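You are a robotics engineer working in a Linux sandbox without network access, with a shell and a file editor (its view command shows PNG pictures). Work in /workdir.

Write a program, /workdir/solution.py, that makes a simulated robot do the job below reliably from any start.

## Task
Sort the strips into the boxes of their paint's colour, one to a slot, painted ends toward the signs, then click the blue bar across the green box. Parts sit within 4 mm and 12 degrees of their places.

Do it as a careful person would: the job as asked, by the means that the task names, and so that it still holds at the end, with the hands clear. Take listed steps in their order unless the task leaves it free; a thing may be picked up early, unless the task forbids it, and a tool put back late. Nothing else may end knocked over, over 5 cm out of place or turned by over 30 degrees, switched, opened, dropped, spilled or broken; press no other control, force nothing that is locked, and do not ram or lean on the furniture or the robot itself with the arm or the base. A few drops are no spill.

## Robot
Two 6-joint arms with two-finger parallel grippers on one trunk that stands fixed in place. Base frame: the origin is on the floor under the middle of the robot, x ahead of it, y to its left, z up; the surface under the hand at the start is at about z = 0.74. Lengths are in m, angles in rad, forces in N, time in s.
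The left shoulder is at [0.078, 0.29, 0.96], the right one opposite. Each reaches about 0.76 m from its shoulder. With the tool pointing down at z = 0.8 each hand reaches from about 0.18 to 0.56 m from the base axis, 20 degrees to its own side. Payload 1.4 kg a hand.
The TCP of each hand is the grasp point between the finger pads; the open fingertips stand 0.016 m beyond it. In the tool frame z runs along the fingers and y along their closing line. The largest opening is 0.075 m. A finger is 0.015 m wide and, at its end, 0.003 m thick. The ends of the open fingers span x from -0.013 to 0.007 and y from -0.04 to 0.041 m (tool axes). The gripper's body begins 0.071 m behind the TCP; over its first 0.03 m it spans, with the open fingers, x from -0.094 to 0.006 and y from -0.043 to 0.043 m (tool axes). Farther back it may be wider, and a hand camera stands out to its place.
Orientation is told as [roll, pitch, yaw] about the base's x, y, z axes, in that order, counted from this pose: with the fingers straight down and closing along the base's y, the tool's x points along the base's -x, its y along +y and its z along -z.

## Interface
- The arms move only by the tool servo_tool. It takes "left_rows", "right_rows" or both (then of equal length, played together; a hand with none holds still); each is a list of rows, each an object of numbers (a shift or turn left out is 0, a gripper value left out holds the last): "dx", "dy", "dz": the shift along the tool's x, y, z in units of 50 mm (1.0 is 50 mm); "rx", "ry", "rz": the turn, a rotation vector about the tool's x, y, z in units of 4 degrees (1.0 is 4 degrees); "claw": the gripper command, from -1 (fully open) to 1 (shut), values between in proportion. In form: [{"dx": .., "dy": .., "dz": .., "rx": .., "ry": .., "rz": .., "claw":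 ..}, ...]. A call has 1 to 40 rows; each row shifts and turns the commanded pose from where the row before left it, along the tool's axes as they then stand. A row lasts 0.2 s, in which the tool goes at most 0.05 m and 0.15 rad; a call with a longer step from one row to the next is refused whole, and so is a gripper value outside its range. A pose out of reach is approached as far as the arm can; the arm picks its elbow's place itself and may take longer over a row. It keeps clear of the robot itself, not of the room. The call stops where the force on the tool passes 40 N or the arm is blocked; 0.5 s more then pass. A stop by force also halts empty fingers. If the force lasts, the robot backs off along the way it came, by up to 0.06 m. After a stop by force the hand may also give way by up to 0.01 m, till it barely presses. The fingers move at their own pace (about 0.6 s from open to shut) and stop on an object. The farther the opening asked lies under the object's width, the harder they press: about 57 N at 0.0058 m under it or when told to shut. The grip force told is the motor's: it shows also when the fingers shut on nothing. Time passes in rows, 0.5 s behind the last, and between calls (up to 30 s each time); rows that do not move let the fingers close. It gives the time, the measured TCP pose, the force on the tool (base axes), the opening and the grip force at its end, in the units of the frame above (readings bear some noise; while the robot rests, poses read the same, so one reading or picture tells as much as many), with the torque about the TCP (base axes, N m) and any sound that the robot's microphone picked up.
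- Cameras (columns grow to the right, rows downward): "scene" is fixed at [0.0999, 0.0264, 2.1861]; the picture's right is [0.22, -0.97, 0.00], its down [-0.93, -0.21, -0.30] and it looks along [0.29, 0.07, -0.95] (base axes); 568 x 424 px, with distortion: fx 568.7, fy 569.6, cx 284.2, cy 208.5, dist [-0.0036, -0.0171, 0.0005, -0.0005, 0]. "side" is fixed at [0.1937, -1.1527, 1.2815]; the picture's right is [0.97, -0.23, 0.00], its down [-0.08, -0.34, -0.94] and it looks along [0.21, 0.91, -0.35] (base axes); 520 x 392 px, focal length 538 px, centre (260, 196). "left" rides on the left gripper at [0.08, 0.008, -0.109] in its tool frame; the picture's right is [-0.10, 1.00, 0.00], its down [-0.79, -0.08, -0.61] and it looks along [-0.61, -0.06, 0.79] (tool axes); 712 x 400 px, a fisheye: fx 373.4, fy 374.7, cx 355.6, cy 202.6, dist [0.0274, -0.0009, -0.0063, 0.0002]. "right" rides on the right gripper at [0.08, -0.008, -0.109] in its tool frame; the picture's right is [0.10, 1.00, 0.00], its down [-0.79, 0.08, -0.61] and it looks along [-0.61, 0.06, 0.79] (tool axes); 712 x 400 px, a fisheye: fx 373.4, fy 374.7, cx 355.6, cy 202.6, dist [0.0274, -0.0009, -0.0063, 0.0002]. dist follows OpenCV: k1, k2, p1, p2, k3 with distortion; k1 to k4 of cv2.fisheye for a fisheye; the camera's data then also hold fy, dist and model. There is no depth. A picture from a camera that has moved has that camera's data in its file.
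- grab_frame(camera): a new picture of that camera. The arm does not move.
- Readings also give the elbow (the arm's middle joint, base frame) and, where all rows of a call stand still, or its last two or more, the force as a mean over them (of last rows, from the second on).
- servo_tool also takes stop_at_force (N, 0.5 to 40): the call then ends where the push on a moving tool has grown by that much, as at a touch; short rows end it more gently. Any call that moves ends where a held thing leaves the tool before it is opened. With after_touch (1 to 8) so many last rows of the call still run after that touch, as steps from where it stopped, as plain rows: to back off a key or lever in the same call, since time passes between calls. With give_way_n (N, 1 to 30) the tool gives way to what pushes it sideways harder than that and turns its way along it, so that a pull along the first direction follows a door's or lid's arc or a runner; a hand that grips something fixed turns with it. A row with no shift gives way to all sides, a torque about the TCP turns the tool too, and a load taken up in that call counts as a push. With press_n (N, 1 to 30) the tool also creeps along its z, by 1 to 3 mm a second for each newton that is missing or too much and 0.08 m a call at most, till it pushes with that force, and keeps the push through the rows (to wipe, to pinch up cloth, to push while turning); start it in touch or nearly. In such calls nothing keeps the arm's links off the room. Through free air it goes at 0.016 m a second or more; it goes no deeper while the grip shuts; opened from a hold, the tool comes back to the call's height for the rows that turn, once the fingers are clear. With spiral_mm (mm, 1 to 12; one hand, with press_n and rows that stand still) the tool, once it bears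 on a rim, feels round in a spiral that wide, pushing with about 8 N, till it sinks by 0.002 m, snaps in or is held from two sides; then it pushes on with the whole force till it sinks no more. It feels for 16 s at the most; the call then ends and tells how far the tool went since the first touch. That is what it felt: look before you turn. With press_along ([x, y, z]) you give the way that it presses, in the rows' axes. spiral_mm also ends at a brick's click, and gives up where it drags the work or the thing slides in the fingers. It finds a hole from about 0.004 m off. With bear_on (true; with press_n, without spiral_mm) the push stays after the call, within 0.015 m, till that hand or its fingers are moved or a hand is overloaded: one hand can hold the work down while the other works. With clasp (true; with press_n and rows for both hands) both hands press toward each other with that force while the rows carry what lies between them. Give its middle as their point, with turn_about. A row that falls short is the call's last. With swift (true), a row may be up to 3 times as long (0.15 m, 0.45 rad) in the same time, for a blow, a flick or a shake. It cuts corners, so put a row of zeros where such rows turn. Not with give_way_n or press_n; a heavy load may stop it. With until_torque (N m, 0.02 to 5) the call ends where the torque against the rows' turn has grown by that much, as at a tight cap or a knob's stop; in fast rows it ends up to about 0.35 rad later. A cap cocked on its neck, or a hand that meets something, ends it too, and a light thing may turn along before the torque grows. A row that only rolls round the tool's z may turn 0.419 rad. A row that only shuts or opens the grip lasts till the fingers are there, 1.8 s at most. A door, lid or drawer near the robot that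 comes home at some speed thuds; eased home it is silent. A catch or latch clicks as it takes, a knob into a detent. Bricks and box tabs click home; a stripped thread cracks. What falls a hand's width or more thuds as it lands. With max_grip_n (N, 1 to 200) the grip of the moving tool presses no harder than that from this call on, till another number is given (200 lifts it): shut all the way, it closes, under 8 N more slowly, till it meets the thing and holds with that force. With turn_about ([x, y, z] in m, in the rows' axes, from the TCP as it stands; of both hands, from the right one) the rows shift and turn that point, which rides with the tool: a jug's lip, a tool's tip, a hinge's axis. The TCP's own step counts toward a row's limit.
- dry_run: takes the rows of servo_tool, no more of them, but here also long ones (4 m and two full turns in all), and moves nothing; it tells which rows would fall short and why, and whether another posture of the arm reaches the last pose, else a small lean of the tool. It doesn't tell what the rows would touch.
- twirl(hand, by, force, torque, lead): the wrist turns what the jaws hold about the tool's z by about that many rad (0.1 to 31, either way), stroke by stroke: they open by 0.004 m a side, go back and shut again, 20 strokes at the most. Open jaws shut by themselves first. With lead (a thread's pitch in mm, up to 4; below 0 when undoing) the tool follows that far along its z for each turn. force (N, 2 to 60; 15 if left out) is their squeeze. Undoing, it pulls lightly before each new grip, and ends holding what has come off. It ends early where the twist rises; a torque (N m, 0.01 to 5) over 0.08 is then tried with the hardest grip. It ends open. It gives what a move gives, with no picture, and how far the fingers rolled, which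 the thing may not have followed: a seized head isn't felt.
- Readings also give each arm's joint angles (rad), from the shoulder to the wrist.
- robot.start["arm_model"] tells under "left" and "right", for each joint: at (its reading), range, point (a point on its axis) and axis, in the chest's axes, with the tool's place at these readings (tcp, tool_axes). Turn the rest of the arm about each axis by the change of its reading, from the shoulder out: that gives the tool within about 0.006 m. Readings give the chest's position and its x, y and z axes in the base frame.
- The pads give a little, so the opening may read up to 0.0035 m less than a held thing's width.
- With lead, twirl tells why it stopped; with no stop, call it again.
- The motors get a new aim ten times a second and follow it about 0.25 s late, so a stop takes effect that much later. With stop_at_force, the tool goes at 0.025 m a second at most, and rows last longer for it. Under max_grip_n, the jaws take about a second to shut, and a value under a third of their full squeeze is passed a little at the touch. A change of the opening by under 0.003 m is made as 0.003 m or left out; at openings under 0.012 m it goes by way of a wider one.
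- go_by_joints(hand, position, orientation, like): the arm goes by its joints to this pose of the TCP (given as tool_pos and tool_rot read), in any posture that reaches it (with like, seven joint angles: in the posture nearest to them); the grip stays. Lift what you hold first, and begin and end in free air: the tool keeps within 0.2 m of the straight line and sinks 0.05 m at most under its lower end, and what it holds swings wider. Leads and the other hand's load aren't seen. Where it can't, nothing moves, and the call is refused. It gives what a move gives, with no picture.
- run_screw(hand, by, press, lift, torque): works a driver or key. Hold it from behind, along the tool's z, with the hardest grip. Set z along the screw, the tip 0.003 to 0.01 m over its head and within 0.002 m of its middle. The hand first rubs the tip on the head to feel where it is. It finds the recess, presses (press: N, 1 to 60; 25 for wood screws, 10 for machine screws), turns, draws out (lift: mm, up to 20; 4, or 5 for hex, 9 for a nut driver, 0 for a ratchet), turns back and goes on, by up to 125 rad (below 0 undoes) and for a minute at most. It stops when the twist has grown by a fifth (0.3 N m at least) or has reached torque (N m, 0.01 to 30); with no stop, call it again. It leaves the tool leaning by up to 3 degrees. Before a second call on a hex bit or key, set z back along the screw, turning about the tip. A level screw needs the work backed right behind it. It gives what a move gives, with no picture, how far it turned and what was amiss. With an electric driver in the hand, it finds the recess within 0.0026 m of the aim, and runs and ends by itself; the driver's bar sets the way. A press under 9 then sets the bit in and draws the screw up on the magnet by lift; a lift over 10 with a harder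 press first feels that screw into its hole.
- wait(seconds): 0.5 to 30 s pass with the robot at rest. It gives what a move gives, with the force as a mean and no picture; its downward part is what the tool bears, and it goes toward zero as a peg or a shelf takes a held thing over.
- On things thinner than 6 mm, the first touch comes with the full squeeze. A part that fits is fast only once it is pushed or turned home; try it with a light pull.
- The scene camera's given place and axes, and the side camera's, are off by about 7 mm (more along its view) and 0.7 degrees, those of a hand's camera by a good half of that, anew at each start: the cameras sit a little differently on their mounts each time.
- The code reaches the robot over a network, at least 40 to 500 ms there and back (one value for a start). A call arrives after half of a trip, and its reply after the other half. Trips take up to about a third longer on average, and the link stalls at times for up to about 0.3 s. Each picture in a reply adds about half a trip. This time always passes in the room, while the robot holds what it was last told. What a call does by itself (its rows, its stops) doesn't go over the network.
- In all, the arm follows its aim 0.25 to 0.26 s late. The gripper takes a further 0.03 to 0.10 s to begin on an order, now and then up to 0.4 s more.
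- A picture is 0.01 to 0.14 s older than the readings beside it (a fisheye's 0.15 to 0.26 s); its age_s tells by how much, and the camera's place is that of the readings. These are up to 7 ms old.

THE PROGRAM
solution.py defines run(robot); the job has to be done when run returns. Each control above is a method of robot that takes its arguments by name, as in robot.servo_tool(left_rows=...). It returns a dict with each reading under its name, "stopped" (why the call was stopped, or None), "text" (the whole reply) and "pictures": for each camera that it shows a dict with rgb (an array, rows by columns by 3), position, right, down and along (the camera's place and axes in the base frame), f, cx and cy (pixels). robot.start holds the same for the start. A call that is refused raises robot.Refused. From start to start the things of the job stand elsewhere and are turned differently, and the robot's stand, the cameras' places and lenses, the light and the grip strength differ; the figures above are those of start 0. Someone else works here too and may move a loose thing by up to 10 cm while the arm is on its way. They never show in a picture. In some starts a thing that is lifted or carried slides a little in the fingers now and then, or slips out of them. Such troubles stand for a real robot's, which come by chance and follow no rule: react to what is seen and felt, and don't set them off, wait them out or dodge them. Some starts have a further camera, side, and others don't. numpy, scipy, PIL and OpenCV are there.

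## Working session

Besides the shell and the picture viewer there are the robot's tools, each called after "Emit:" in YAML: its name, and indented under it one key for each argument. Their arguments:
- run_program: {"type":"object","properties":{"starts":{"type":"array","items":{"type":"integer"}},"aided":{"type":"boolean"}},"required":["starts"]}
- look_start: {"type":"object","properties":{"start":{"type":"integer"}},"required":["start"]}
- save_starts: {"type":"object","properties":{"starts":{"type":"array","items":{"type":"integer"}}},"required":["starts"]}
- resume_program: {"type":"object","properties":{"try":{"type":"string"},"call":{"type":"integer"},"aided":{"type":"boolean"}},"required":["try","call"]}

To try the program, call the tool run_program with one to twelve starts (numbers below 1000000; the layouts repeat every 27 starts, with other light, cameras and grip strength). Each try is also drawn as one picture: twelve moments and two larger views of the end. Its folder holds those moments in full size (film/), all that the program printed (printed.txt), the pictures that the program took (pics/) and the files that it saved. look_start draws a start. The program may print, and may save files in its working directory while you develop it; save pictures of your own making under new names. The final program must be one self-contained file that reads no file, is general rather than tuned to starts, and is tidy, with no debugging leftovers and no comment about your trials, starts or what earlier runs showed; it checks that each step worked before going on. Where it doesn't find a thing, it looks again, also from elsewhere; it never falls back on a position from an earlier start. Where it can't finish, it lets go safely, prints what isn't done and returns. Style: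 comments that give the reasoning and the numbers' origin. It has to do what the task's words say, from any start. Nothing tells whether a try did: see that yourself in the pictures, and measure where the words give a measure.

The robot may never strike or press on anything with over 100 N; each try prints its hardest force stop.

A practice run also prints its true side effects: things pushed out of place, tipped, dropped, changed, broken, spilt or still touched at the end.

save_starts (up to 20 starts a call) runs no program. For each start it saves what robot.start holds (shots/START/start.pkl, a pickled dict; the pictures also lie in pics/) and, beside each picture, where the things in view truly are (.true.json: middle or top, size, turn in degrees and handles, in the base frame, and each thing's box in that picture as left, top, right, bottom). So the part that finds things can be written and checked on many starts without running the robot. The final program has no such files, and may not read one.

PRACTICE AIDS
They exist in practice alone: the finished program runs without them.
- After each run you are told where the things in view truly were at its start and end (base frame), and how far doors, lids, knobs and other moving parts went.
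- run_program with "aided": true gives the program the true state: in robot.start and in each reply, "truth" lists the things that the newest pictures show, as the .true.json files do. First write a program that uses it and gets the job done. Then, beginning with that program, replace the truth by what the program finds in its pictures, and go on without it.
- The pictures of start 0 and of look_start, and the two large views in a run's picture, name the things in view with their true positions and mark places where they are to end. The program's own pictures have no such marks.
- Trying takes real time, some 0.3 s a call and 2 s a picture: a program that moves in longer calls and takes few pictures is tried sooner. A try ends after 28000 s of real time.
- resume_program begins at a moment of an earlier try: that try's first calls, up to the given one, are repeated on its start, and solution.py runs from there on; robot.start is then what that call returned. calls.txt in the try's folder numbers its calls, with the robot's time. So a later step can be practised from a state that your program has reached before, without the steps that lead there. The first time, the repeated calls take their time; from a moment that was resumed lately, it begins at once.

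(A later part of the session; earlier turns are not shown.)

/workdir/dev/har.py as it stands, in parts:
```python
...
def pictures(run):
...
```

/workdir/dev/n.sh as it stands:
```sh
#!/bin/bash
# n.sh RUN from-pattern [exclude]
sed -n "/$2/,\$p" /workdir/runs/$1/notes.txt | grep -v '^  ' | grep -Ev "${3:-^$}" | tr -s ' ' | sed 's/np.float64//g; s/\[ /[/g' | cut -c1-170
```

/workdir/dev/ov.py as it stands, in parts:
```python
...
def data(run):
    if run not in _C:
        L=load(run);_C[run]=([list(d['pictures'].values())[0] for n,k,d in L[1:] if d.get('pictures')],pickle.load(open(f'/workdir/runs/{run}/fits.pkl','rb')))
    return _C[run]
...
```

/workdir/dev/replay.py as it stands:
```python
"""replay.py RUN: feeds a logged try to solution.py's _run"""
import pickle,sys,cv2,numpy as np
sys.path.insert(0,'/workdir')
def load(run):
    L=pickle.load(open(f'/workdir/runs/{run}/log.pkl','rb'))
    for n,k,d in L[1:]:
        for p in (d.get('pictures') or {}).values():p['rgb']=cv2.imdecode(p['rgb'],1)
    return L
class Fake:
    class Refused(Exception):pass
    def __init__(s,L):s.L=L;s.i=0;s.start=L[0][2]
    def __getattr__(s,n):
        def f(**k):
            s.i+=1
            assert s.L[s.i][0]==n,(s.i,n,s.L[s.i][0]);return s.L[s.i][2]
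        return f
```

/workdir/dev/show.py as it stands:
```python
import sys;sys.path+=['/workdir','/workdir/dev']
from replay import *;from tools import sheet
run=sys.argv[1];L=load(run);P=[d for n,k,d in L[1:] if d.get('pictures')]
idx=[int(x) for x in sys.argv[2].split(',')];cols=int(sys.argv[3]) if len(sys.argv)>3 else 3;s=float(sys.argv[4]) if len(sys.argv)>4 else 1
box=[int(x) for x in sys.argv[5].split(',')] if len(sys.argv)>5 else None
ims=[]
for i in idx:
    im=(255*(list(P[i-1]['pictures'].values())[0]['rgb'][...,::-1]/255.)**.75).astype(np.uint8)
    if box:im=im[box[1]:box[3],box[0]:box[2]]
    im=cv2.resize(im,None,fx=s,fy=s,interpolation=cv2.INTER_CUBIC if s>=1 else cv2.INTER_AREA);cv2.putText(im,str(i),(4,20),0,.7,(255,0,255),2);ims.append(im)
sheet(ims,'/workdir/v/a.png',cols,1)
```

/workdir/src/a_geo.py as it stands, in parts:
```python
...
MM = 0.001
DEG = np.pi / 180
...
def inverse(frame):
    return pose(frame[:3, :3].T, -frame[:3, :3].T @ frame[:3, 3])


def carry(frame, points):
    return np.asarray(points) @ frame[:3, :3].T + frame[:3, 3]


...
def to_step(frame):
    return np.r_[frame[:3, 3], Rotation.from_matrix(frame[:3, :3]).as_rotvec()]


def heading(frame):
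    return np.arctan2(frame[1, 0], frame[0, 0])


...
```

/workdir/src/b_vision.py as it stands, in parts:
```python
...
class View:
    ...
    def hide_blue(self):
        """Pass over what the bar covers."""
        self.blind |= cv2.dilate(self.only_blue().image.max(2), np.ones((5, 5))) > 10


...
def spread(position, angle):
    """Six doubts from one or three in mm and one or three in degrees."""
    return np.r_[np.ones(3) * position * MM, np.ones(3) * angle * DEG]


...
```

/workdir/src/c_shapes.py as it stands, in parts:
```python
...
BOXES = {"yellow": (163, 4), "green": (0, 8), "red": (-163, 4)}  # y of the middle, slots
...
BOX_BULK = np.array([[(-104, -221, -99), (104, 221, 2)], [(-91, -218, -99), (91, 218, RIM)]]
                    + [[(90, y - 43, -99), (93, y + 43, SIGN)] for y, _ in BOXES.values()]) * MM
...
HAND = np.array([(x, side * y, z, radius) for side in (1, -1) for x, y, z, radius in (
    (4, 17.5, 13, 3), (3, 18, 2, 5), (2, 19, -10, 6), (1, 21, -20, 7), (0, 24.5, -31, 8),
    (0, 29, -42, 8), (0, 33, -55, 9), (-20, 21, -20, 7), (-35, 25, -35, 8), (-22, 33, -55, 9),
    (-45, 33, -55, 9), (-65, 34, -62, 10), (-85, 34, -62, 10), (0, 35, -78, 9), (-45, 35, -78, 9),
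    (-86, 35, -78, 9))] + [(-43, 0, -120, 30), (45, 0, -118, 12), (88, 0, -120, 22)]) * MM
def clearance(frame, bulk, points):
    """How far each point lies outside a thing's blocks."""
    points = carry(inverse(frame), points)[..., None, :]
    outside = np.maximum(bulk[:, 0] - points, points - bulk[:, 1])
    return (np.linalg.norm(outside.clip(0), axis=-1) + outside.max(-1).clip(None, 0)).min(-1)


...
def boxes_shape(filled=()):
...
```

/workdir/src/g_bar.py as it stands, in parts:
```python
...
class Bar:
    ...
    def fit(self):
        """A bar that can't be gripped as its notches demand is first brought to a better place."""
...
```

```bash
cd /workdir; for s in 0 5; do echo == $s; dev/n.sh 015_start$s 'place plan' '\] (boxes|flat|press|TEXT|scene|spot)' ; done; echo == 23; dev/n.sh 015_start23 'place plan' '\] (boxes|flat|press|TEXT)' | head -12
```

```text
== 0
[16 71] place plan left 40 22 0 0.52
[17 75] bar 0.73 0.88 [-4.14 -0.06 -0. -0. 0. 2. ] [692.96 302.19 756. ]
[17 75] plan (-13.958333333333332, ('left', 45, 33, -4, 0, 15, (0.08)))
[18 82] bar 0.85 0.97 [3.88 2.77 -0.04 0. -2.22 9.24] [693.98 306.85 755.96]
[18 82] at 20.0 [5.61 1.12 1.16 5.42 1.48 1.47]
[19 84] bar 0.77 0.9 [2.27 3.5 -0.31 0. -2.2 -2.84] [692.3 306.31 755.69]
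[19 84] at 0 [1.2 1.51 0.14 1.18 1.07 0.11]
[20 85] at 0 [0.89 0.5 0.88 0.8 0.62 1.02]
[20 87] shut 21.6 26.8
[21 94] bar 0.94 0.91 [4.04 0.7 1.47 45.51 5.63 1.79] [564.9 313.72 850.06]
[21 94] free place [284.01 24.45] -105.0 0.7
[21 107] stands [2.2 1.47 1.33 5.55 -8.7 -5.03] [0.7 -0.2 1.1]
[22 118] bar 0.97 0.9 [0.89 -9.54 -0.01 -0. 0. 70.85] [282.27 23.57 755.99]
[23 125] bar 0.95 0.96 [3.39 3.5 0.48 0. -19.69 7.04] [284.7 19.35 756.47]
[23 125] at 20.0 [1.99 2.33 0.6 1.81 2.77 0.14]
[24 126] bar 1.0 0.72 [6.6 2.96 -0.01 0. -7.23 6.99] [283.31 16.41 755.98]
[24 126] at 20.0 [2.5 2.55 0.32 2.73 2.45 0.87]
[25 128] bar 0.98 0.82 [6.4 2.94 0.19 0. -8.5 6.69] [283.34 16.61 756.19]
[25 128] at 20.0 [0.3 1.79 0.08 0.36 1.76 0.07]
[26 130] bar 0.91 0.83 [3.4 3.15 0.75 0. -16.87 7.13] [284.36 19.43 756.75]
[26 130] at 0 [2.96 1.25 0.77 3.08 1.17 1.07]
[27 131] bar 0.97 0.91 [2.91 3.41 0.69 -0. -16.38 8.1 ] [284.75 19.83 756.68]
[27 131] at 0 [1.54 0.45 0.71 1.49 0.3 0.59]
[27 133] shut 21.4 28.2
[28 140] bar 0.88 1.0 [0.87 -0.2 -0.49 -3.94 -3.91 -5.98] [502.82 57.77 819.4 ]
[28 140] off [-1.16 -4.3 29.89 -1.83 -5.69 46.3 ] [-0.3 -0.5 0.7]
[29 142] bar 0.88 0.94 [-0.1 0.03 -0.06 -2.42 -0.41 0.27] [505.91 60.04 811.07]
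[29 142] off [-2.74 -1.64 20.36 -3.46 -1.93 37.44] [-4.1 1.1 -0.7]
[30 147] bar 0.91 0.95 [-1.24 0.03 0.95 -14.03 1.99 -0.31] [507.75 52.06 787.18]
[30 147] off [4.5 0.05 5.73 4.5 0.75 6.28] [-4.1 2.3 1. ]
[31 159] bar 0.94 0.97 [2.72 -0.56 3.56 7.54 15.97 -10.4 ] [505.82 53.02 784.63]
[31 159] lies [2.73 0.5 5.19 2.7 -1.62 1.92]
[31 159] TROUBLE Trouble('the bar does not lie in its notches')
[32 164] bar 0.86 0.92 [1.07 1.72 -0.01 0. 0. -8.52] [505.25 51.01 785.79]
[32 164] plan ((-91.93454138225162), ('left', 30, 20, 0, 0, 1, (0.45)))
[33 174] bar 0.99 0.99 [-2.57 2.7 -1.45 0. 10.92 10.72] [507.88 53.65 784.35]
[33 174] at 20.0 [3.59 2.68 0.02 3.35 3.26 0.64]
[34 176] bar 0.99 0.99 [-1.59 1.69 -1.82 0. 12.01 8.66] [506.89 52.64 783.97]
[34 176] at 20.0 [0.24 1.25 0.77 0.29 1.39 0.91]
[35 178] bar 0.86 0.99 [0.79 1.43 -1.49 -0. 16.38 8.24] [506.69 50.25 784.31]
[35 178] at 0 [2.05 0.38 0.38 2.13 0.71 0.18]
[35 180] shut 21.4 27.3
[36 186] bar 0.94 0.91 [-0.04 -0.18 -1.74 14.25 -2.07 0.72] [390.09 106.61 875.42]
[36 186] free place [306.26 25.57] -90.0 0.82
[36 196] stands [2.28 0.01 -0.77 3.12 -12.48 -0.63] [0.6 -1.1 -0.3]
[37 205] bar 0.94 0.82 [0.79 -3.98 -0.01 -0. -0. 4.09] [306.98 26.79 755.99]
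[38 212] bar 0.96 0.99 [2.73 0.26 1.01 -0. -13.76 -3.98] [307.26 24.06 757.01]
[38 212] at 20.0 [1.88 0.67 1.47 1.64 0.72 2.08]
[39 213] bar 0.88 0.82 [2.63 0.12 1.01 0. -15.69 -4.42] [307.12 24.16 757. ]
[39 213] at 0 [0.52 0.76 1.38 0.53 0.56 1.34]
[39 215] shut 21.4 28.0
[40 223] bar 0.8 0.92 [0.77 0. -0.81 0.82 -4.25 4.85] [506.55 58.95 819. ]
[40 223] off [-2.19 -1.99 28.47 -2.91 -0.04 45.56] [-0.2 0.7 1.3]
[41 224] bar 0.84 0.87 [0.04 0. -0.06 2.52 0.71 0.15] [506.57 59.95 810.63]
[41 224] off [-2.58 -1.29 19.34 -3.32 -1.27 36.65] [0.7 0.1 0.4]
[42 230] bar 0.88 0.94 [-0.81 0.02 0.67 -9.07 0.79 -0.99] [507.05 54.38 785.01]
[42 230] off [1.85 0.1 4.35 1.84 0.37 2.99] [-4.1 2.4 -0.3]
[43 242] bar 0.96 0.96 [0.54 -0.1 0.82 9.56 -2.95 0.23] [506.55 55.66 782.21]
[43 242] lies [0.54 -0.13 0.52 0.54 -0.08 1.12]
[43 257] SOUND heard snap
[44 260] bar 0.95 0.95 [0.47 0.19 -0.25 8.63 -0.94 0.62] [507.42 54.91 781.51]
[44 260] lies [0.47 0.13 -0.34 0.47 0.26 -0.15]
== 5
[16 69] place plan left 40 22 0 0.65
[17 74] bar 0.78 0.91 [0.25 1.04 0. -0. -0. 5.22] [721.96 484.73 756. ]
[17 74] plan (-41.75, ('left', 30, 20, 38, 0, 70, (0.1)))
[18 81] bar 0.99 0.99 [2.1 5.81 -0.68 0. -0.05 -0.47] [728.08 485.64 755.32]
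[18 81] at 20.0 [1.1 3.72 5.2 1.13 3.8 5.29]
[19 82] bar 0.98 0.98 [2.04 6.01 -0.52 0. -0.59 -1.05] [728.22 485.79 755.48]
[19 82] at 20.0 [0.15 0.52 1.07 0.11 0.37 1.18]
[20 84] bar 0.98 0.95 [1.58 7.4 -0.72 0. -3.62 -1.94] [729.23 486.85 755.28]
[20 84] at 0 [0.17 0.24 0.42 0.21 0.29 0.32]
[21 92] bar 0.94 0.85 [2.79 9.64 -1.62 0. -2.76 -11.58] [731.77 486.84 754.38]
[21 94] shut 26.4 58.5
[22 101] bar 0.86 0.88 [1.25 1.78 -2.77 -8.25 -0.16 -14.35] [610.93 446.24 842.68]
[22 101] free place [341.46 -55.17] -90.0 0.39
[22 114] stands [5.15 4.96 1.24 23.06 -10.61 7.98] [-1. 2.4 1.5]
[23 123] bar 0.99 0.99 [1.46 0.41 -0.01 -0. -0. 4.72] [350.59 -59.54 755.99]
[24 130] bar 0.99 0.82 [3.49 -3.41 1.17 -0. -12.72 -3.59] [347.2 -63.05 757.16]
[24 130] at 20.0 [2.02 3.45 1.55 1.83 3.55 2.03]
[25 131] bar 1.0 0.95 [4.68 -3.7 1.28 0. -7.8 -3.21] [346.92 -64.24 757.27]
[25 131] at 20.0 [0.87 0.55 1.42 0.9 0.62 1.36]
[26 133] bar 0.9 0.88 [0.2 -3.76 1.52 -0. -19.62 -1.74] [346.83 -59.76 757.51]
[26 133] at 0 [5.04 0.1 0.09 5.22 0.13 0.54]
[27 134] bar 0.96 0.83 [-0.79 -3.13 2.2 -0. -17.87 -1.42] [347.46 -58.76 758.2 ]
[27 134] at 0 [1.6 0.31 1.06 1.59 0.42 1.02]
[27 136] shut 21.4 28.3
[28 144] bar 0.92 0.92 [1.35 -0.46 -0.84 -63.78 -7.86 -3.74] [500.52 98.13 818.97]
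[28 144] off [-1.5 -0.57 28.75 -2.28 -1.52 46.6 ] [-0.5 0.8 0.6]
[29 145] bar 0.93 0.93 [-0.17 0.23 -0.23 -24.39 -0.46 0.42] [500.41 99.45 810.91]
[29 145] off [-3.28 -1.68 21.07 -3.96 -0.78 37.74] [3.1 -1.1 -0.9]
[30 151] bar 0.93 0.98 [-0.68 0.07 0.37 -19.95 2.55 -1.15] [500.15 93.45 783.92]
[30 151] off [1.52 -0.03 3.78 1.51 -0.3 2.15] [-1.4 1.3 1.3]
[31 163] bar 0.97 0.98 [1.1 0.38 0.05 9.79 -3.9 -0.06] [500.56 92.99 781.11]
[31 163] lies [1.1 0.39 -0.35 1.1 0.37 0.45]
[31 178] SOUND heard snap
[32 181] bar 0.97 0.97 [0.84 0.65 -0.95 8.54 -3.19 -0.94] [500.96 93.1 780.02]
[32 181] lies [0.85 0.75 -1.27 0.84 0.55 -0.62]
== 23
[16 68] place plan right 40 36 -12 0.06
[17 74] scene 0.84 [16.59 -25.26 8.17 -0.01 0. -20.37]
[17 74] spot [750. 164. 740.] 90.0 0.85
[17 74] bar 0.82 0.81 [-2.05 1.11 -0. -0. 0. -9.44] [748.89 161.95 756. ]
[17 74] plan (-47.625, ('left', 45, 20, 42, 0, 14, (0.09)))
[18 82] bar 0.28 0.32 [-1.8 14.37 -0. -0. 5.09 19.84] [763.28 163.62 755.99]
[18 82] TROUBLE Moved('the bar is not where it was')
[19 88] scene 0.84 [16.54 -25.31 8.3 -0.01 0. -20.26]
[19 88] spot [801. 89. 740.] 90.0 0.81
[19 88] bar 0.82 0.77 [-1.24 1.09 -0. -0. 0. -4.26] [799.91 87.76 756. ]
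[19 88] plan (-inf,)
[19 88] TROUBLE Trouble('the bar lies out of reach')
```

```bash
cd /workdir; for s in 10 19; do echo == $s; dev/n.sh 015_start$s 'place plan' '\] (boxes|flat|press|TEXT|scene|spot)' | head -48; done
```

```text
== 10
[16 70] place plan right 40 36 0 0.17
[17 75] bar 0.8 0.84 [-1.88 1.94 -0.01 0. 0. 5.62] [697.06 -17.88 755.99]
[17 75] plan ((-155.5874337991947), ('right', 80, 33, -32, 5, 0, (0.06)))
[18 84] bar 0.87 0.9 [1.62 -5.22 -0.22 0. -14.03 3.97] [702.27 -16.23 755.78]
[18 84] at 20.0 [0.97 7.72 2.55 0.68 7.83 2.09]
[19 85] bar 0.78 0.86 [5.1 -3.76 -1.4 0. -15.66 10.76] [700.79 -12.76 754.6 ]
[19 85] at 20.0 [3.56 3.88 1.91 3.43 3.9 1.71]
[20 86] bar 0.86 0.88 [5.34 -3.8 -0.66 0. -14.75 8.39] [700.82 -12.51 755.33]
[20 86] at 20.0 [0.56 1.21 0.28 0.58 1.13 0.25]
[21 88] bar 0.86 0.84 [5.34 -7.57 -1.31 0. -13.91 33.98] [704.59 -12.49 754.68]
[21 88] at 0 [0.71 2.91 5.49 0.9 2.22 5.19]
[21 88] TROUBLE Moved('a thing lies out of reach')
[22 95] bar 0.81 0.82 [-1.45 0.83 -0.01 0. 0. 9.3 ] [701.22 -17.48 755.99]
[22 95] plan ((-145.61804670434674), ('right', 88, 20, -36, 5, 1, (0.05)))
[23 104] bar 0.97 0.95 [1.03 -5.67 0.56 -0. -11.39 2.44] [706.85 -16.19 756.55]
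[23 104] at 20.0 [0.77 9.74 0.6 0.63 9.97 0.22]
[24 106] bar 0.9 0.88 [3.73 -4.92 -0.76 0. -17.95 10.93] [705.98 -13.53 755.23]
[24 106] at 20.0 [3.46 3.78 0.81 3.32 3.66 0.41]
[25 107] bar 0.94 0.93 [4.47 -4.25 0.29 0. -15.15 9.81] [705.27 -12.82 756.29]
[25 107] at 20.0 [1.8 3.29 2.42 1.81 3.15 2.4 ]
[26 108] bar 0.95 0.94 [4.17 -4.95 1.21 0. -15.38 7.56] [705.98 -13.09 757.21]
[26 108] at 20.0 [0.17 1. 0.03 0.21 1. 0.07]
[26 110] STOP stopped in row 4 (right hand): the force on the tool passed its limit at 40 N (the readings are from after the stop); the commanded pose is now the measured
[26 110] TROUBLE Trouble('the right arm was stopped')
[27 116] bar 0.88 0.88 [-1.94 2.02 -0. 0. -0. -5.99] [706.2 -18.14 756. ]
[27 116] plan ((-143.4216026379744), ('right', 60, 30, -40, 5, 2, (0.08)))
[28 126] bar 0.93 0.93 [3.28 -3.5 -0.95 0. -10.87 5.7 ] [709.36 -14.53 755.05]
[28 126] at 20.0 [3.4 12.33 10.95 3.39 11.87 10.98]
[29 128] bar 0.88 0.91 [3.27 -3.42 -1.09 -0. -11.77 6.99] [709.27 -14.54 754.91]
[29 128] at 20.0 [4.03 14.18 5.6 3.91 13.65 5.79]
[30 129] bar 0.92 0.93 [2.78 -3.29 -1.04 0. -10.98 5.67] [709.19 -15.04 754.96]
[30 129] at 20.0 [4.41 14.13 5.09 4.17 13.61 5.49]
[31 131] bar 0.93 0.94 [2.74 -2.9 -2.27 -0. -8.74 5.2 ] [708.82 -15.13 753.73]
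[31 131] at 20.0 [3.81 15.23 3.73 3.49 14.51 4.25]
[31 131] TROUBLE Trouble('the fingers do not line up')
[32 138] bar 0.87 0.87 [-1.83 1.95 -0. 0. 0. -6.27] [706.25 -18.02 756. ]
[32 138] plan ((-164.00689783252264), ('right', 45, 39, -38, 0, -2, (0.04)))
[33 147] bar 0.87 0.9 [5.56 -1.73 -2.61 0. -8.6 10.05] [707.42 -12.32 753.39]
[33 147] at 20.0 [0.36 15.84 8.91 0.37 15. 8.88]
[34 149] bar 0.87 0.87 [5.94 -1.78 -2.68 0. -9.27 11.3 ] [707.44 -11.93 753.32]
[34 149] at 20.0 [0.85 17.37 4.79 0.83 16.29 4.79]
[35 150] bar 0.87 0.89 [6.18 -1.79 -1.63 0. -10.81 10.38] [707.42 -11.69 754.37]
[35 150] at 20.0 [1.28 18.19 3.17 1.19 16.82 3.25]
[36 152] bar 0.86 0.87 [6.14 -1.56 -2.55 0. -9.78 9.83] [707.2 -11.76 753.44]
[36 152] at 20.0 [1.26 18.24 3.19 1.14 16.91 3.3 ]
[36 152] TROUBLE Trouble('the fingers do not line up')
[37 160] bar 0.89 0.87 [-1.89 2.02 -0. 0. 0. -7.08] [706.18 -18.09 756. ]
[37 160] plan ((-171.13740087846293), ('right', 88, 12, -42, 5, -1, (0.1)))
== 19
[16 84] place plan left 40 36 0 0.28
[17 89] bar 0.79 0.93 [-1.67 0.83 0. 0. -0. 4.09] [662.41 30.23 756. ]
[17 89] plan ((-169.62756885033878), ('right', 88, 36, -30, 5, 0, (0.02)))
[18 100] bar 0.86 0.9 [1.49 -4.37 0.72 0. -18.68 3.21] [666.52 32.33 756.72]
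[18 100] at 20.0 [0.74 3.56 2.69 0.35 3.92 2.14]
[19 102] bar 0.76 0.85 [3.25 -3.02 0.93 -0. -17.03 5.11] [664.93 33.88 756.93]
[19 102] at 20.0 [2.97 2.65 1.08 2.92 2.47 1.15]
[20 105] bar 0.83 0.87 [4.27 -3.19 1.56 0. -18.25 7.86] [664.95 34.91 757.57]
[20 105] at 20.0 [1.96 3.35 2.36 1.91 3.08 2.43]
[21 107] bar 0.81 0.88 [3.95 -2.82 1.05 -0. -18.24 8.13] [664.64 34.54 757.05]
[21 107] at 20.0 [0.1 6.62 5.25 0.09 6.56 5.26]
[21 107] TROUBLE Trouble('the fingers do not line up')
[22 115] bar 0.78 0.92 [1.26 0.38 0. 0. -0. 4.05] [662.45 30.2 756. ]
[22 115] plan ((-170.76289811081793), ('left', 30, 26, 26, 0, -5, (0.12)))
[23 126] bar 0.95 0.95 [0.33 2.72 -2.48 -0. -0.7 1.35] [665.19 30.26 753.53]
[23 126] at 20.0 [7.82 12.41 10.4 7.34 11.66 11.34]
[24 129] bar 0.92 0.93 [-0.44 3.14 -2.95 -0. -0.1 2.44] [665.49 31.09 753.05]
[24 129] at 20.0 [7.7 14.24 6.94 7.25 13.67 7.82]
[25 131] bar 0.9 0.92 [-0.62 1.55 -5.65 -0. 3.15 0.04] [663.89 31.04 750.35]
[25 131] at 20.0 [7.88 15.62 5.92 7.35 15.15 6.94]
[26 134] bar 0.91 0.91 [-1.36 1.48 -6.13 -0. 1.6 0.18] [663.72 31.76 749.87]
[26 134] at 20.0 [8.52 16. 5.64 8.01 15.52 6.65]
[26 134] TROUBLE Trouble('the fingers do not line up')
[27 143] bar 0.78 0.93 [-1.69 0.8 0. 0. -0. 4.2 ] [662.44 30.22 756. ]
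[27 143] plan ((-173.4225161193474), ('left', 88, 39, 12, 0, -5, (0.04)))
[28 154] bar 0.98 0.97 [-3.58 0.61 -1.62 0. -6.2 -3.3 ] [662.53 33.85 754.38]
[28 154] at 20.0 [8.64 4.08 5.8 8.22 3.65 6.31]
[29 156] bar 0.98 0.95 [-6.81 1.59 -4.82 0. 0.34 3.04] [663.03 37.18 751.18]
[29 156] at 20.0 [9.65 5.46 5.32 8.7 4.87 6.44]
[30 159] bar 0.95 0.96 [-7.35 2.37 -2.85 0. -1.86 3.82] [663.73 37.84 753.15]
[30 159] at 20.0 [9.3 5.95 4.4 8.4 5.27 5.46]
[31 162] bar 0.99 0.97 [-7.15 2.56 -2.36 -0. -1.38 3.37] [663.94 37.67 753.64]
[31 162] at 20.0 [7.33 6.78 3.43 6.61 6.09 4.29]
[31 162] TROUBLE Trouble('the fingers do not line up')
[32 170] bar 0.78 0.93 [1.3 0.4 0. 0. -0. 4.24] [662.43 30.23 756. ]
[32 170] plan ((-177.9110003136604), ('left', 60, 33, 20, 0, -6, (0.16)))
[33 181] bar 0.87 0.98 [-4.96 1.71 -1.67 0. -3.28 0.46] [663.41 35.39 754.33]
[33 181] at 20.0 [8.32 11.01 6.21 8.19 10.08 6.4 ]
[34 184] bar 0.87 0.98 [-7.07 1.79 -4.23 -0.01 0.71 1.73] [663.18 37.48 751.77]
[34 184] at 20.0 [9.32 11.76 5.86 8.66 10.91 6.83]
[35 186] bar 0.86 0.99 [-7.56 2.31 -2.91 -0.01 0.77 2.97] [663.63 38.05 753.09]
[35 186] at 20.0 [8.62 12.87 4.69 7.94 11.86 5.68]
[36 189] bar 0.92 0.96 [-7.61 2.77 -1.75 -0. 0.6 2.38] [664.08 38.16 754.25]
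[36 189] at 20.0 [7.25 13.94 3.4 6.63 12.84 4.3 ]
[36 189] TROUBLE Trouble('the fingers do not line up')
[37 198] bar 0.79 0.92 [-1.71 0.81 0. 0. 0. 4.07] [662.44 30.2 756. ]
[37 198] plan ((-180.03049810628607), ('left', 30, 39, 28, 0, -6, (0.39)))
[38 209] bar 0.94 0.98 [-0.11 2.81 -3.15 0. 7.82 3.4 ] [665.21 30.71 752.85]
```

```bash
cd /workdir; python dev/show.py 015_start10 21,26,30,35 2 0.9; cp v/a.png v/b.png; python dev/show.py 015_start19 21,25,30,35 2 0.9; python -c "
import cv2,numpy as np
cv2.imwrite('/workdir/v/a.png',np.vstack([cv2.imread('/workdir/v/b.png'),cv2.imread('/workdir/v/a.png')]))"; ls runs/015_start10 runs/015_start10/film runs/015_start10/pics | head -60
```

```text
runs/015_start10:
calls.txt
film
film.png
fits.pkl
log.pkl
notes.txt
pics
printed.txt
solution.py

runs/015_start10/film:
00_0s.png
01_23s.png
02_57s.png
03_75s.png
04_95s.png
05_132s.png
06_160s.png
07_203s.png
08_246s.png
09_290s.png
10_358s.png
11_374s.png

runs/015_start10/pics:
000_left.json
000_left.png
000_right.json
000_right.png
000_scene.json
000_scene.png
000_side.json
000_side.png
004_scene.json
004_scene.png
006_right.json
006_right.png
009_right.json
009_right.png
012_scene.json
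012_scene.png
014_right.json
014_right.png
017_right.json
017_right.png
019_right.json
019_right.png
022_right.json
022_right.png
024_scene.json
024_scene.png
027_left.json
027_left.png
029_left.json
029_left.png
032_scene.json
032_scene.png
034_left.json
034_left.png
```

View /workdir/v/a.png

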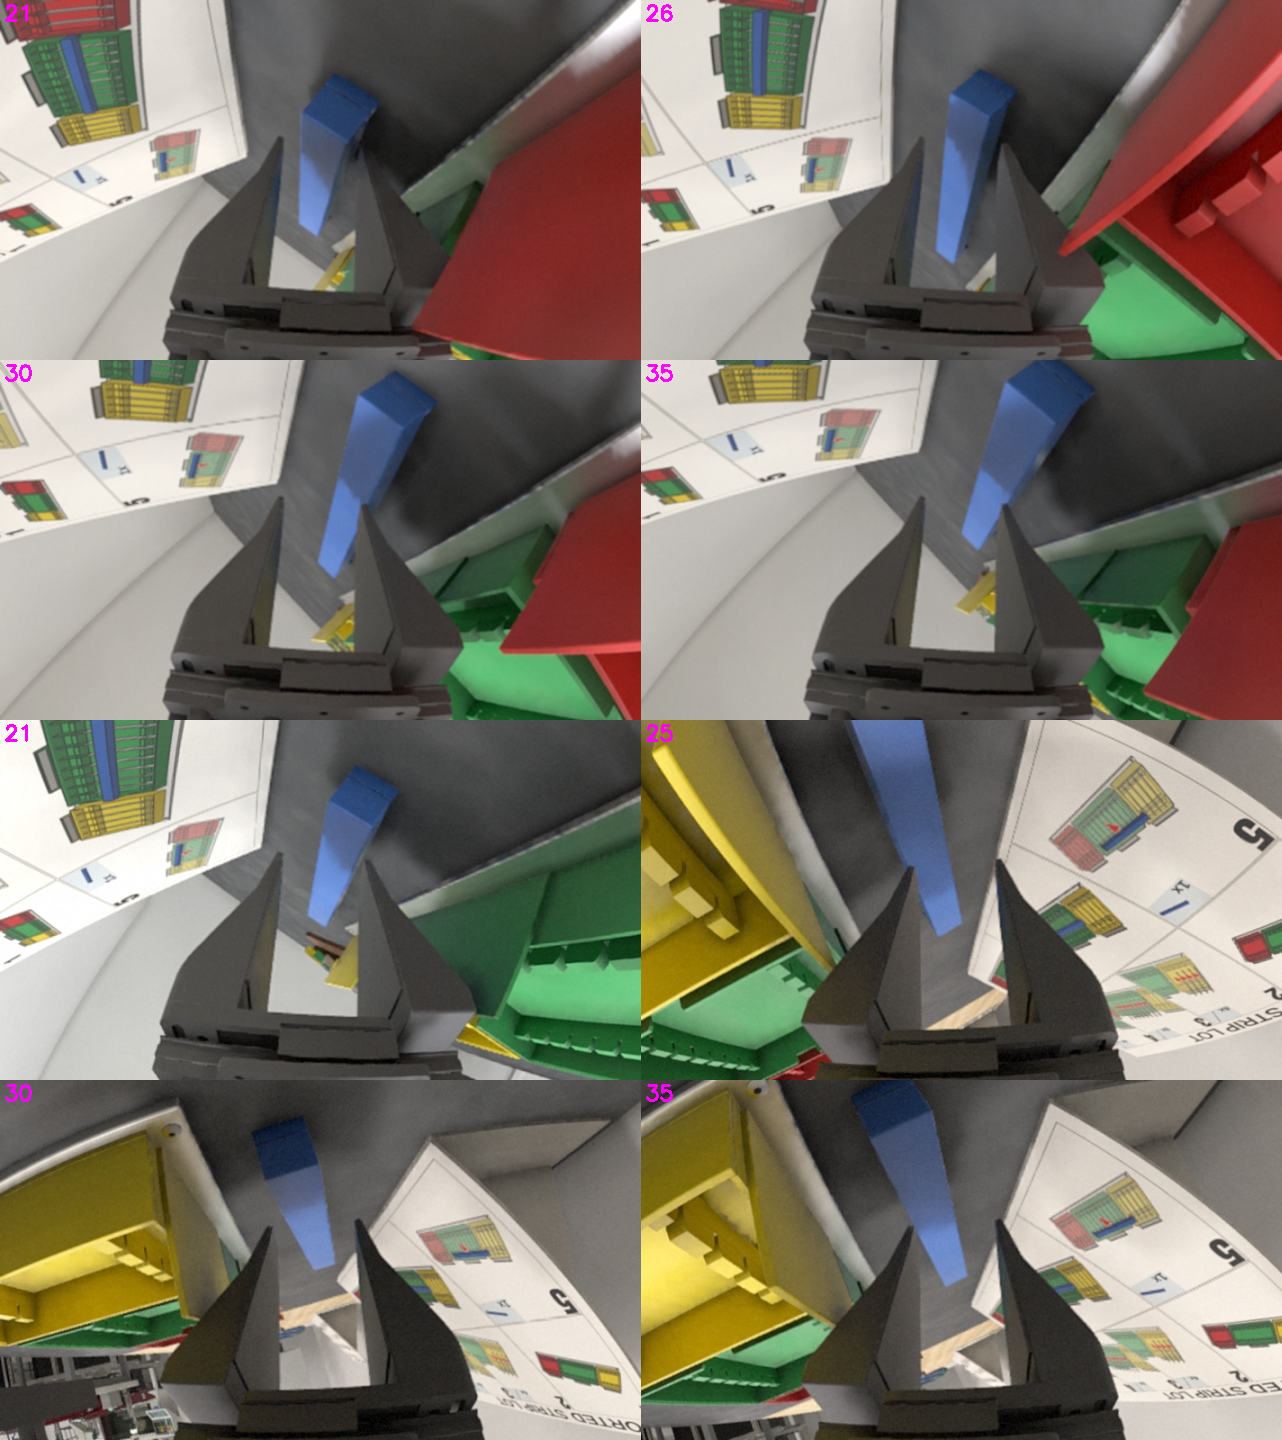

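```bash
cd /workdir; cat > dev/t27.py <<'E'
import sys;sys.path+=['/workdir','/workdir/dev']
from har import *
from ov import data,draw,sheet
ims=[]
for run,idx in (('015_start10',[18,20,21,26,28,29,30,31,34,35]),('015_start19',[18,21,23,25,26,29,30,31,34,36])):
    P,F=data(run);n=len(boxes_shape().rows)
    B=[f for f in F if f['rows']==n and f['pic']==17][0]['guess'];print(run,np.round(B[:3,3]*1000,1),heading(B)/DEG)
    for k,a,look,ns,d in pictures(run):
        if k>max(idx):break
        if k in idx:
            v=look();v.hide_blue();b,sh=fit(v,boxes_shape(),B,spread(6,1))
            out=[]
            for bb in (B,b):
                balls=carry(a.tool,HAND[:,:3]);r=clearance(bb,BOX_BULK,balls)-HAND[:,3];i=np.argmin(r)
                out.append(f'room {r[i]*1000:5.1f} ball {np.round(HAND[i,:3]*1000)}')
            # sign corners in the tool frame
            pts=np.array([(x,y+s*t,z) for y,_ in BOXES.values() for s in(-1,1) for t in np.arange(0,43,6) for x,z in((92,60),)])*MM
            q=carry(inverse(a.tool)@b,pts)*1000;j=np.argsort(np.linalg.norm((q-[-30,0,-60])*[.5,1,.7],axis=1))[:1]
            print(k,f'{sh:.2f}',np.round(to_step(inverse(B)@b)[:3]*1000),*out,'F',a.force,np.round(q[j]))
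E
python dev/t27.py
```

```text
015_start10 [556.9 -24.3 745.9] -1.4285887470204308
18 0.60 [ 4. -1.  0.] room   5.1 ball [  0.  24. -31.] room   3.2 ball [  1.  21. -20.] F [-5.6 -2.   1.4] [[ 19.  18. -56.]]
20 0.67 [ 3. -2. -0.] room   8.3 ball [  88.    0. -120.] room   4.9 ball [  88.    0. -120.] F [ 0.  -0.1 -0.3] [[ 20.  25. -62.]]
21 0.73 [ 3. -2. -4.] room  -0.1 ball [  0.  35. -78.] room   5.0 ball [  0.  35. -78.] F [-7.2 -1.5  2.6] [[-51.  26. -30.]]
26 0.77 [3. 3. 1.] room   7.7 ball [-35.  25. -35.] room   9.2 ball [  0.  24. -31.] F [-1.4 -0.4 -0.6] [[-52.  23. -26.]]
28 0.60 [ 2.  1. -1.] room   5.3 ball [-35.  25. -35.] room   5.9 ball [-35.  25. -35.] F [-4.8 -1.3  3.4] [[-31.  34. -25.]]
29 0.61 [ 2.  0. -1.] room   3.4 ball [-35.  25. -35.] room   2.9 ball [-35.  25. -35.] F [-6.  -1.6  3.1] [[-33.  35. -31.]]
30 0.67 [ 2. -0. -1.] room   3.2 ball [-35.  25. -35.] room   2.6 ball [-35.  25. -35.] F [-0.8 -1.   4.9] [[-33.  35. -31.]]
31 0.59 [ 2. -3. -1.] room   2.1 ball [-35.  25. -35.] room   2.0 ball [-35.  25. -35.] F [-4.1 -0.5  6.4] [[-32.  35. -34.]]
34 0.68 [ 1.  3. -1.] room   2.4 ball [-35.  25. -35.] room   3.8 ball [-35.  25. -35.] F [-4.8 -2.3  5.1] [[-29.  34. -30.]]
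35 0.76 [ 1.  3. -0.] room   2.4 ball [-35.  25. -35.] room   2.6 ball [-35.  25. -35.] F [ 0.2 -0.7  6.9] [[-30.  34. -32.]]
015_start19 [512.1 -59.1 745.7] -0.1555488099007417
18 0.61 [ 5. -4.  1.] room   5.8 ball [  0.  33. -55.] room   1.4 ball [  0.  33. -55.] F [-1.9 -0.4  2.6] [[-24.  40. -40.]]
21 0.67 [ 4. -2.  2.] room  13.8 ball [  0.  33. -55.] room   9.8 ball [  0.  33. -55.] F [-6.4 -1.4  1.1] [[-22.  49. -38.]]
23 0.82 [ 1.  3. -2.] room   4.6 ball [  0. -29. -42.] room   5.8 ball [  0. -24. -31.] F [-0.5  0.2  7.5] [[ 10. -38. -35.]]
25 0.77 [-0.  5. -4.] room   0.9 ball [  0. -29. -42.] room   4.1 ball [  0. -29. -42.] F [ 2.5 -1.7 12. ] [[  8. -40. -40.]]
26 0.75 [-0.  6. -4.] room   0.5 ball [  0. -29. -42.] room   4.0 ball [  0. -29. -42.] F [ 2.9 -1.9 12.4] [[  8. -40. -40.]]
29 0.79 [ 0.  8. -5.] room   1.6 ball [  0. -29. -42.] room   4.6 ball [  0. -24. -31.] F [ 4.9 -1.2 11.1] [[ 16. -35. -41.]]
30 0.79 [ 1.  8. -4.] room   2.8 ball [  0. -29. -42.] room   4.9 ball [  0. -29. -42.] F [-1.4 -2.2  5.8] [[ 15. -36. -41.]]
31 0.79 [ 1.  8. -4.] room   3.2 ball [  0. -29. -42.] room   4.5 ball [  0. -29. -42.] F [ 4.5 -3.   8.5] [[ 13. -37. -41.]]
34 0.76 [ 0.  7. -5.] room   1.4 ball [  0. -29. -42.] room   4.8 ball [  0. -29. -42.] F [-0.1 -1.4  8.4] [[ 17. -37. -42.]]
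36 0.71 [ 1.  7. -3.] room   3.3 ball [  0. -29. -42.] room   4.1 ball [  0. -29. -42.] F [ 0.2 -3.4  7.1] [[ 13. -38. -43.]]
```

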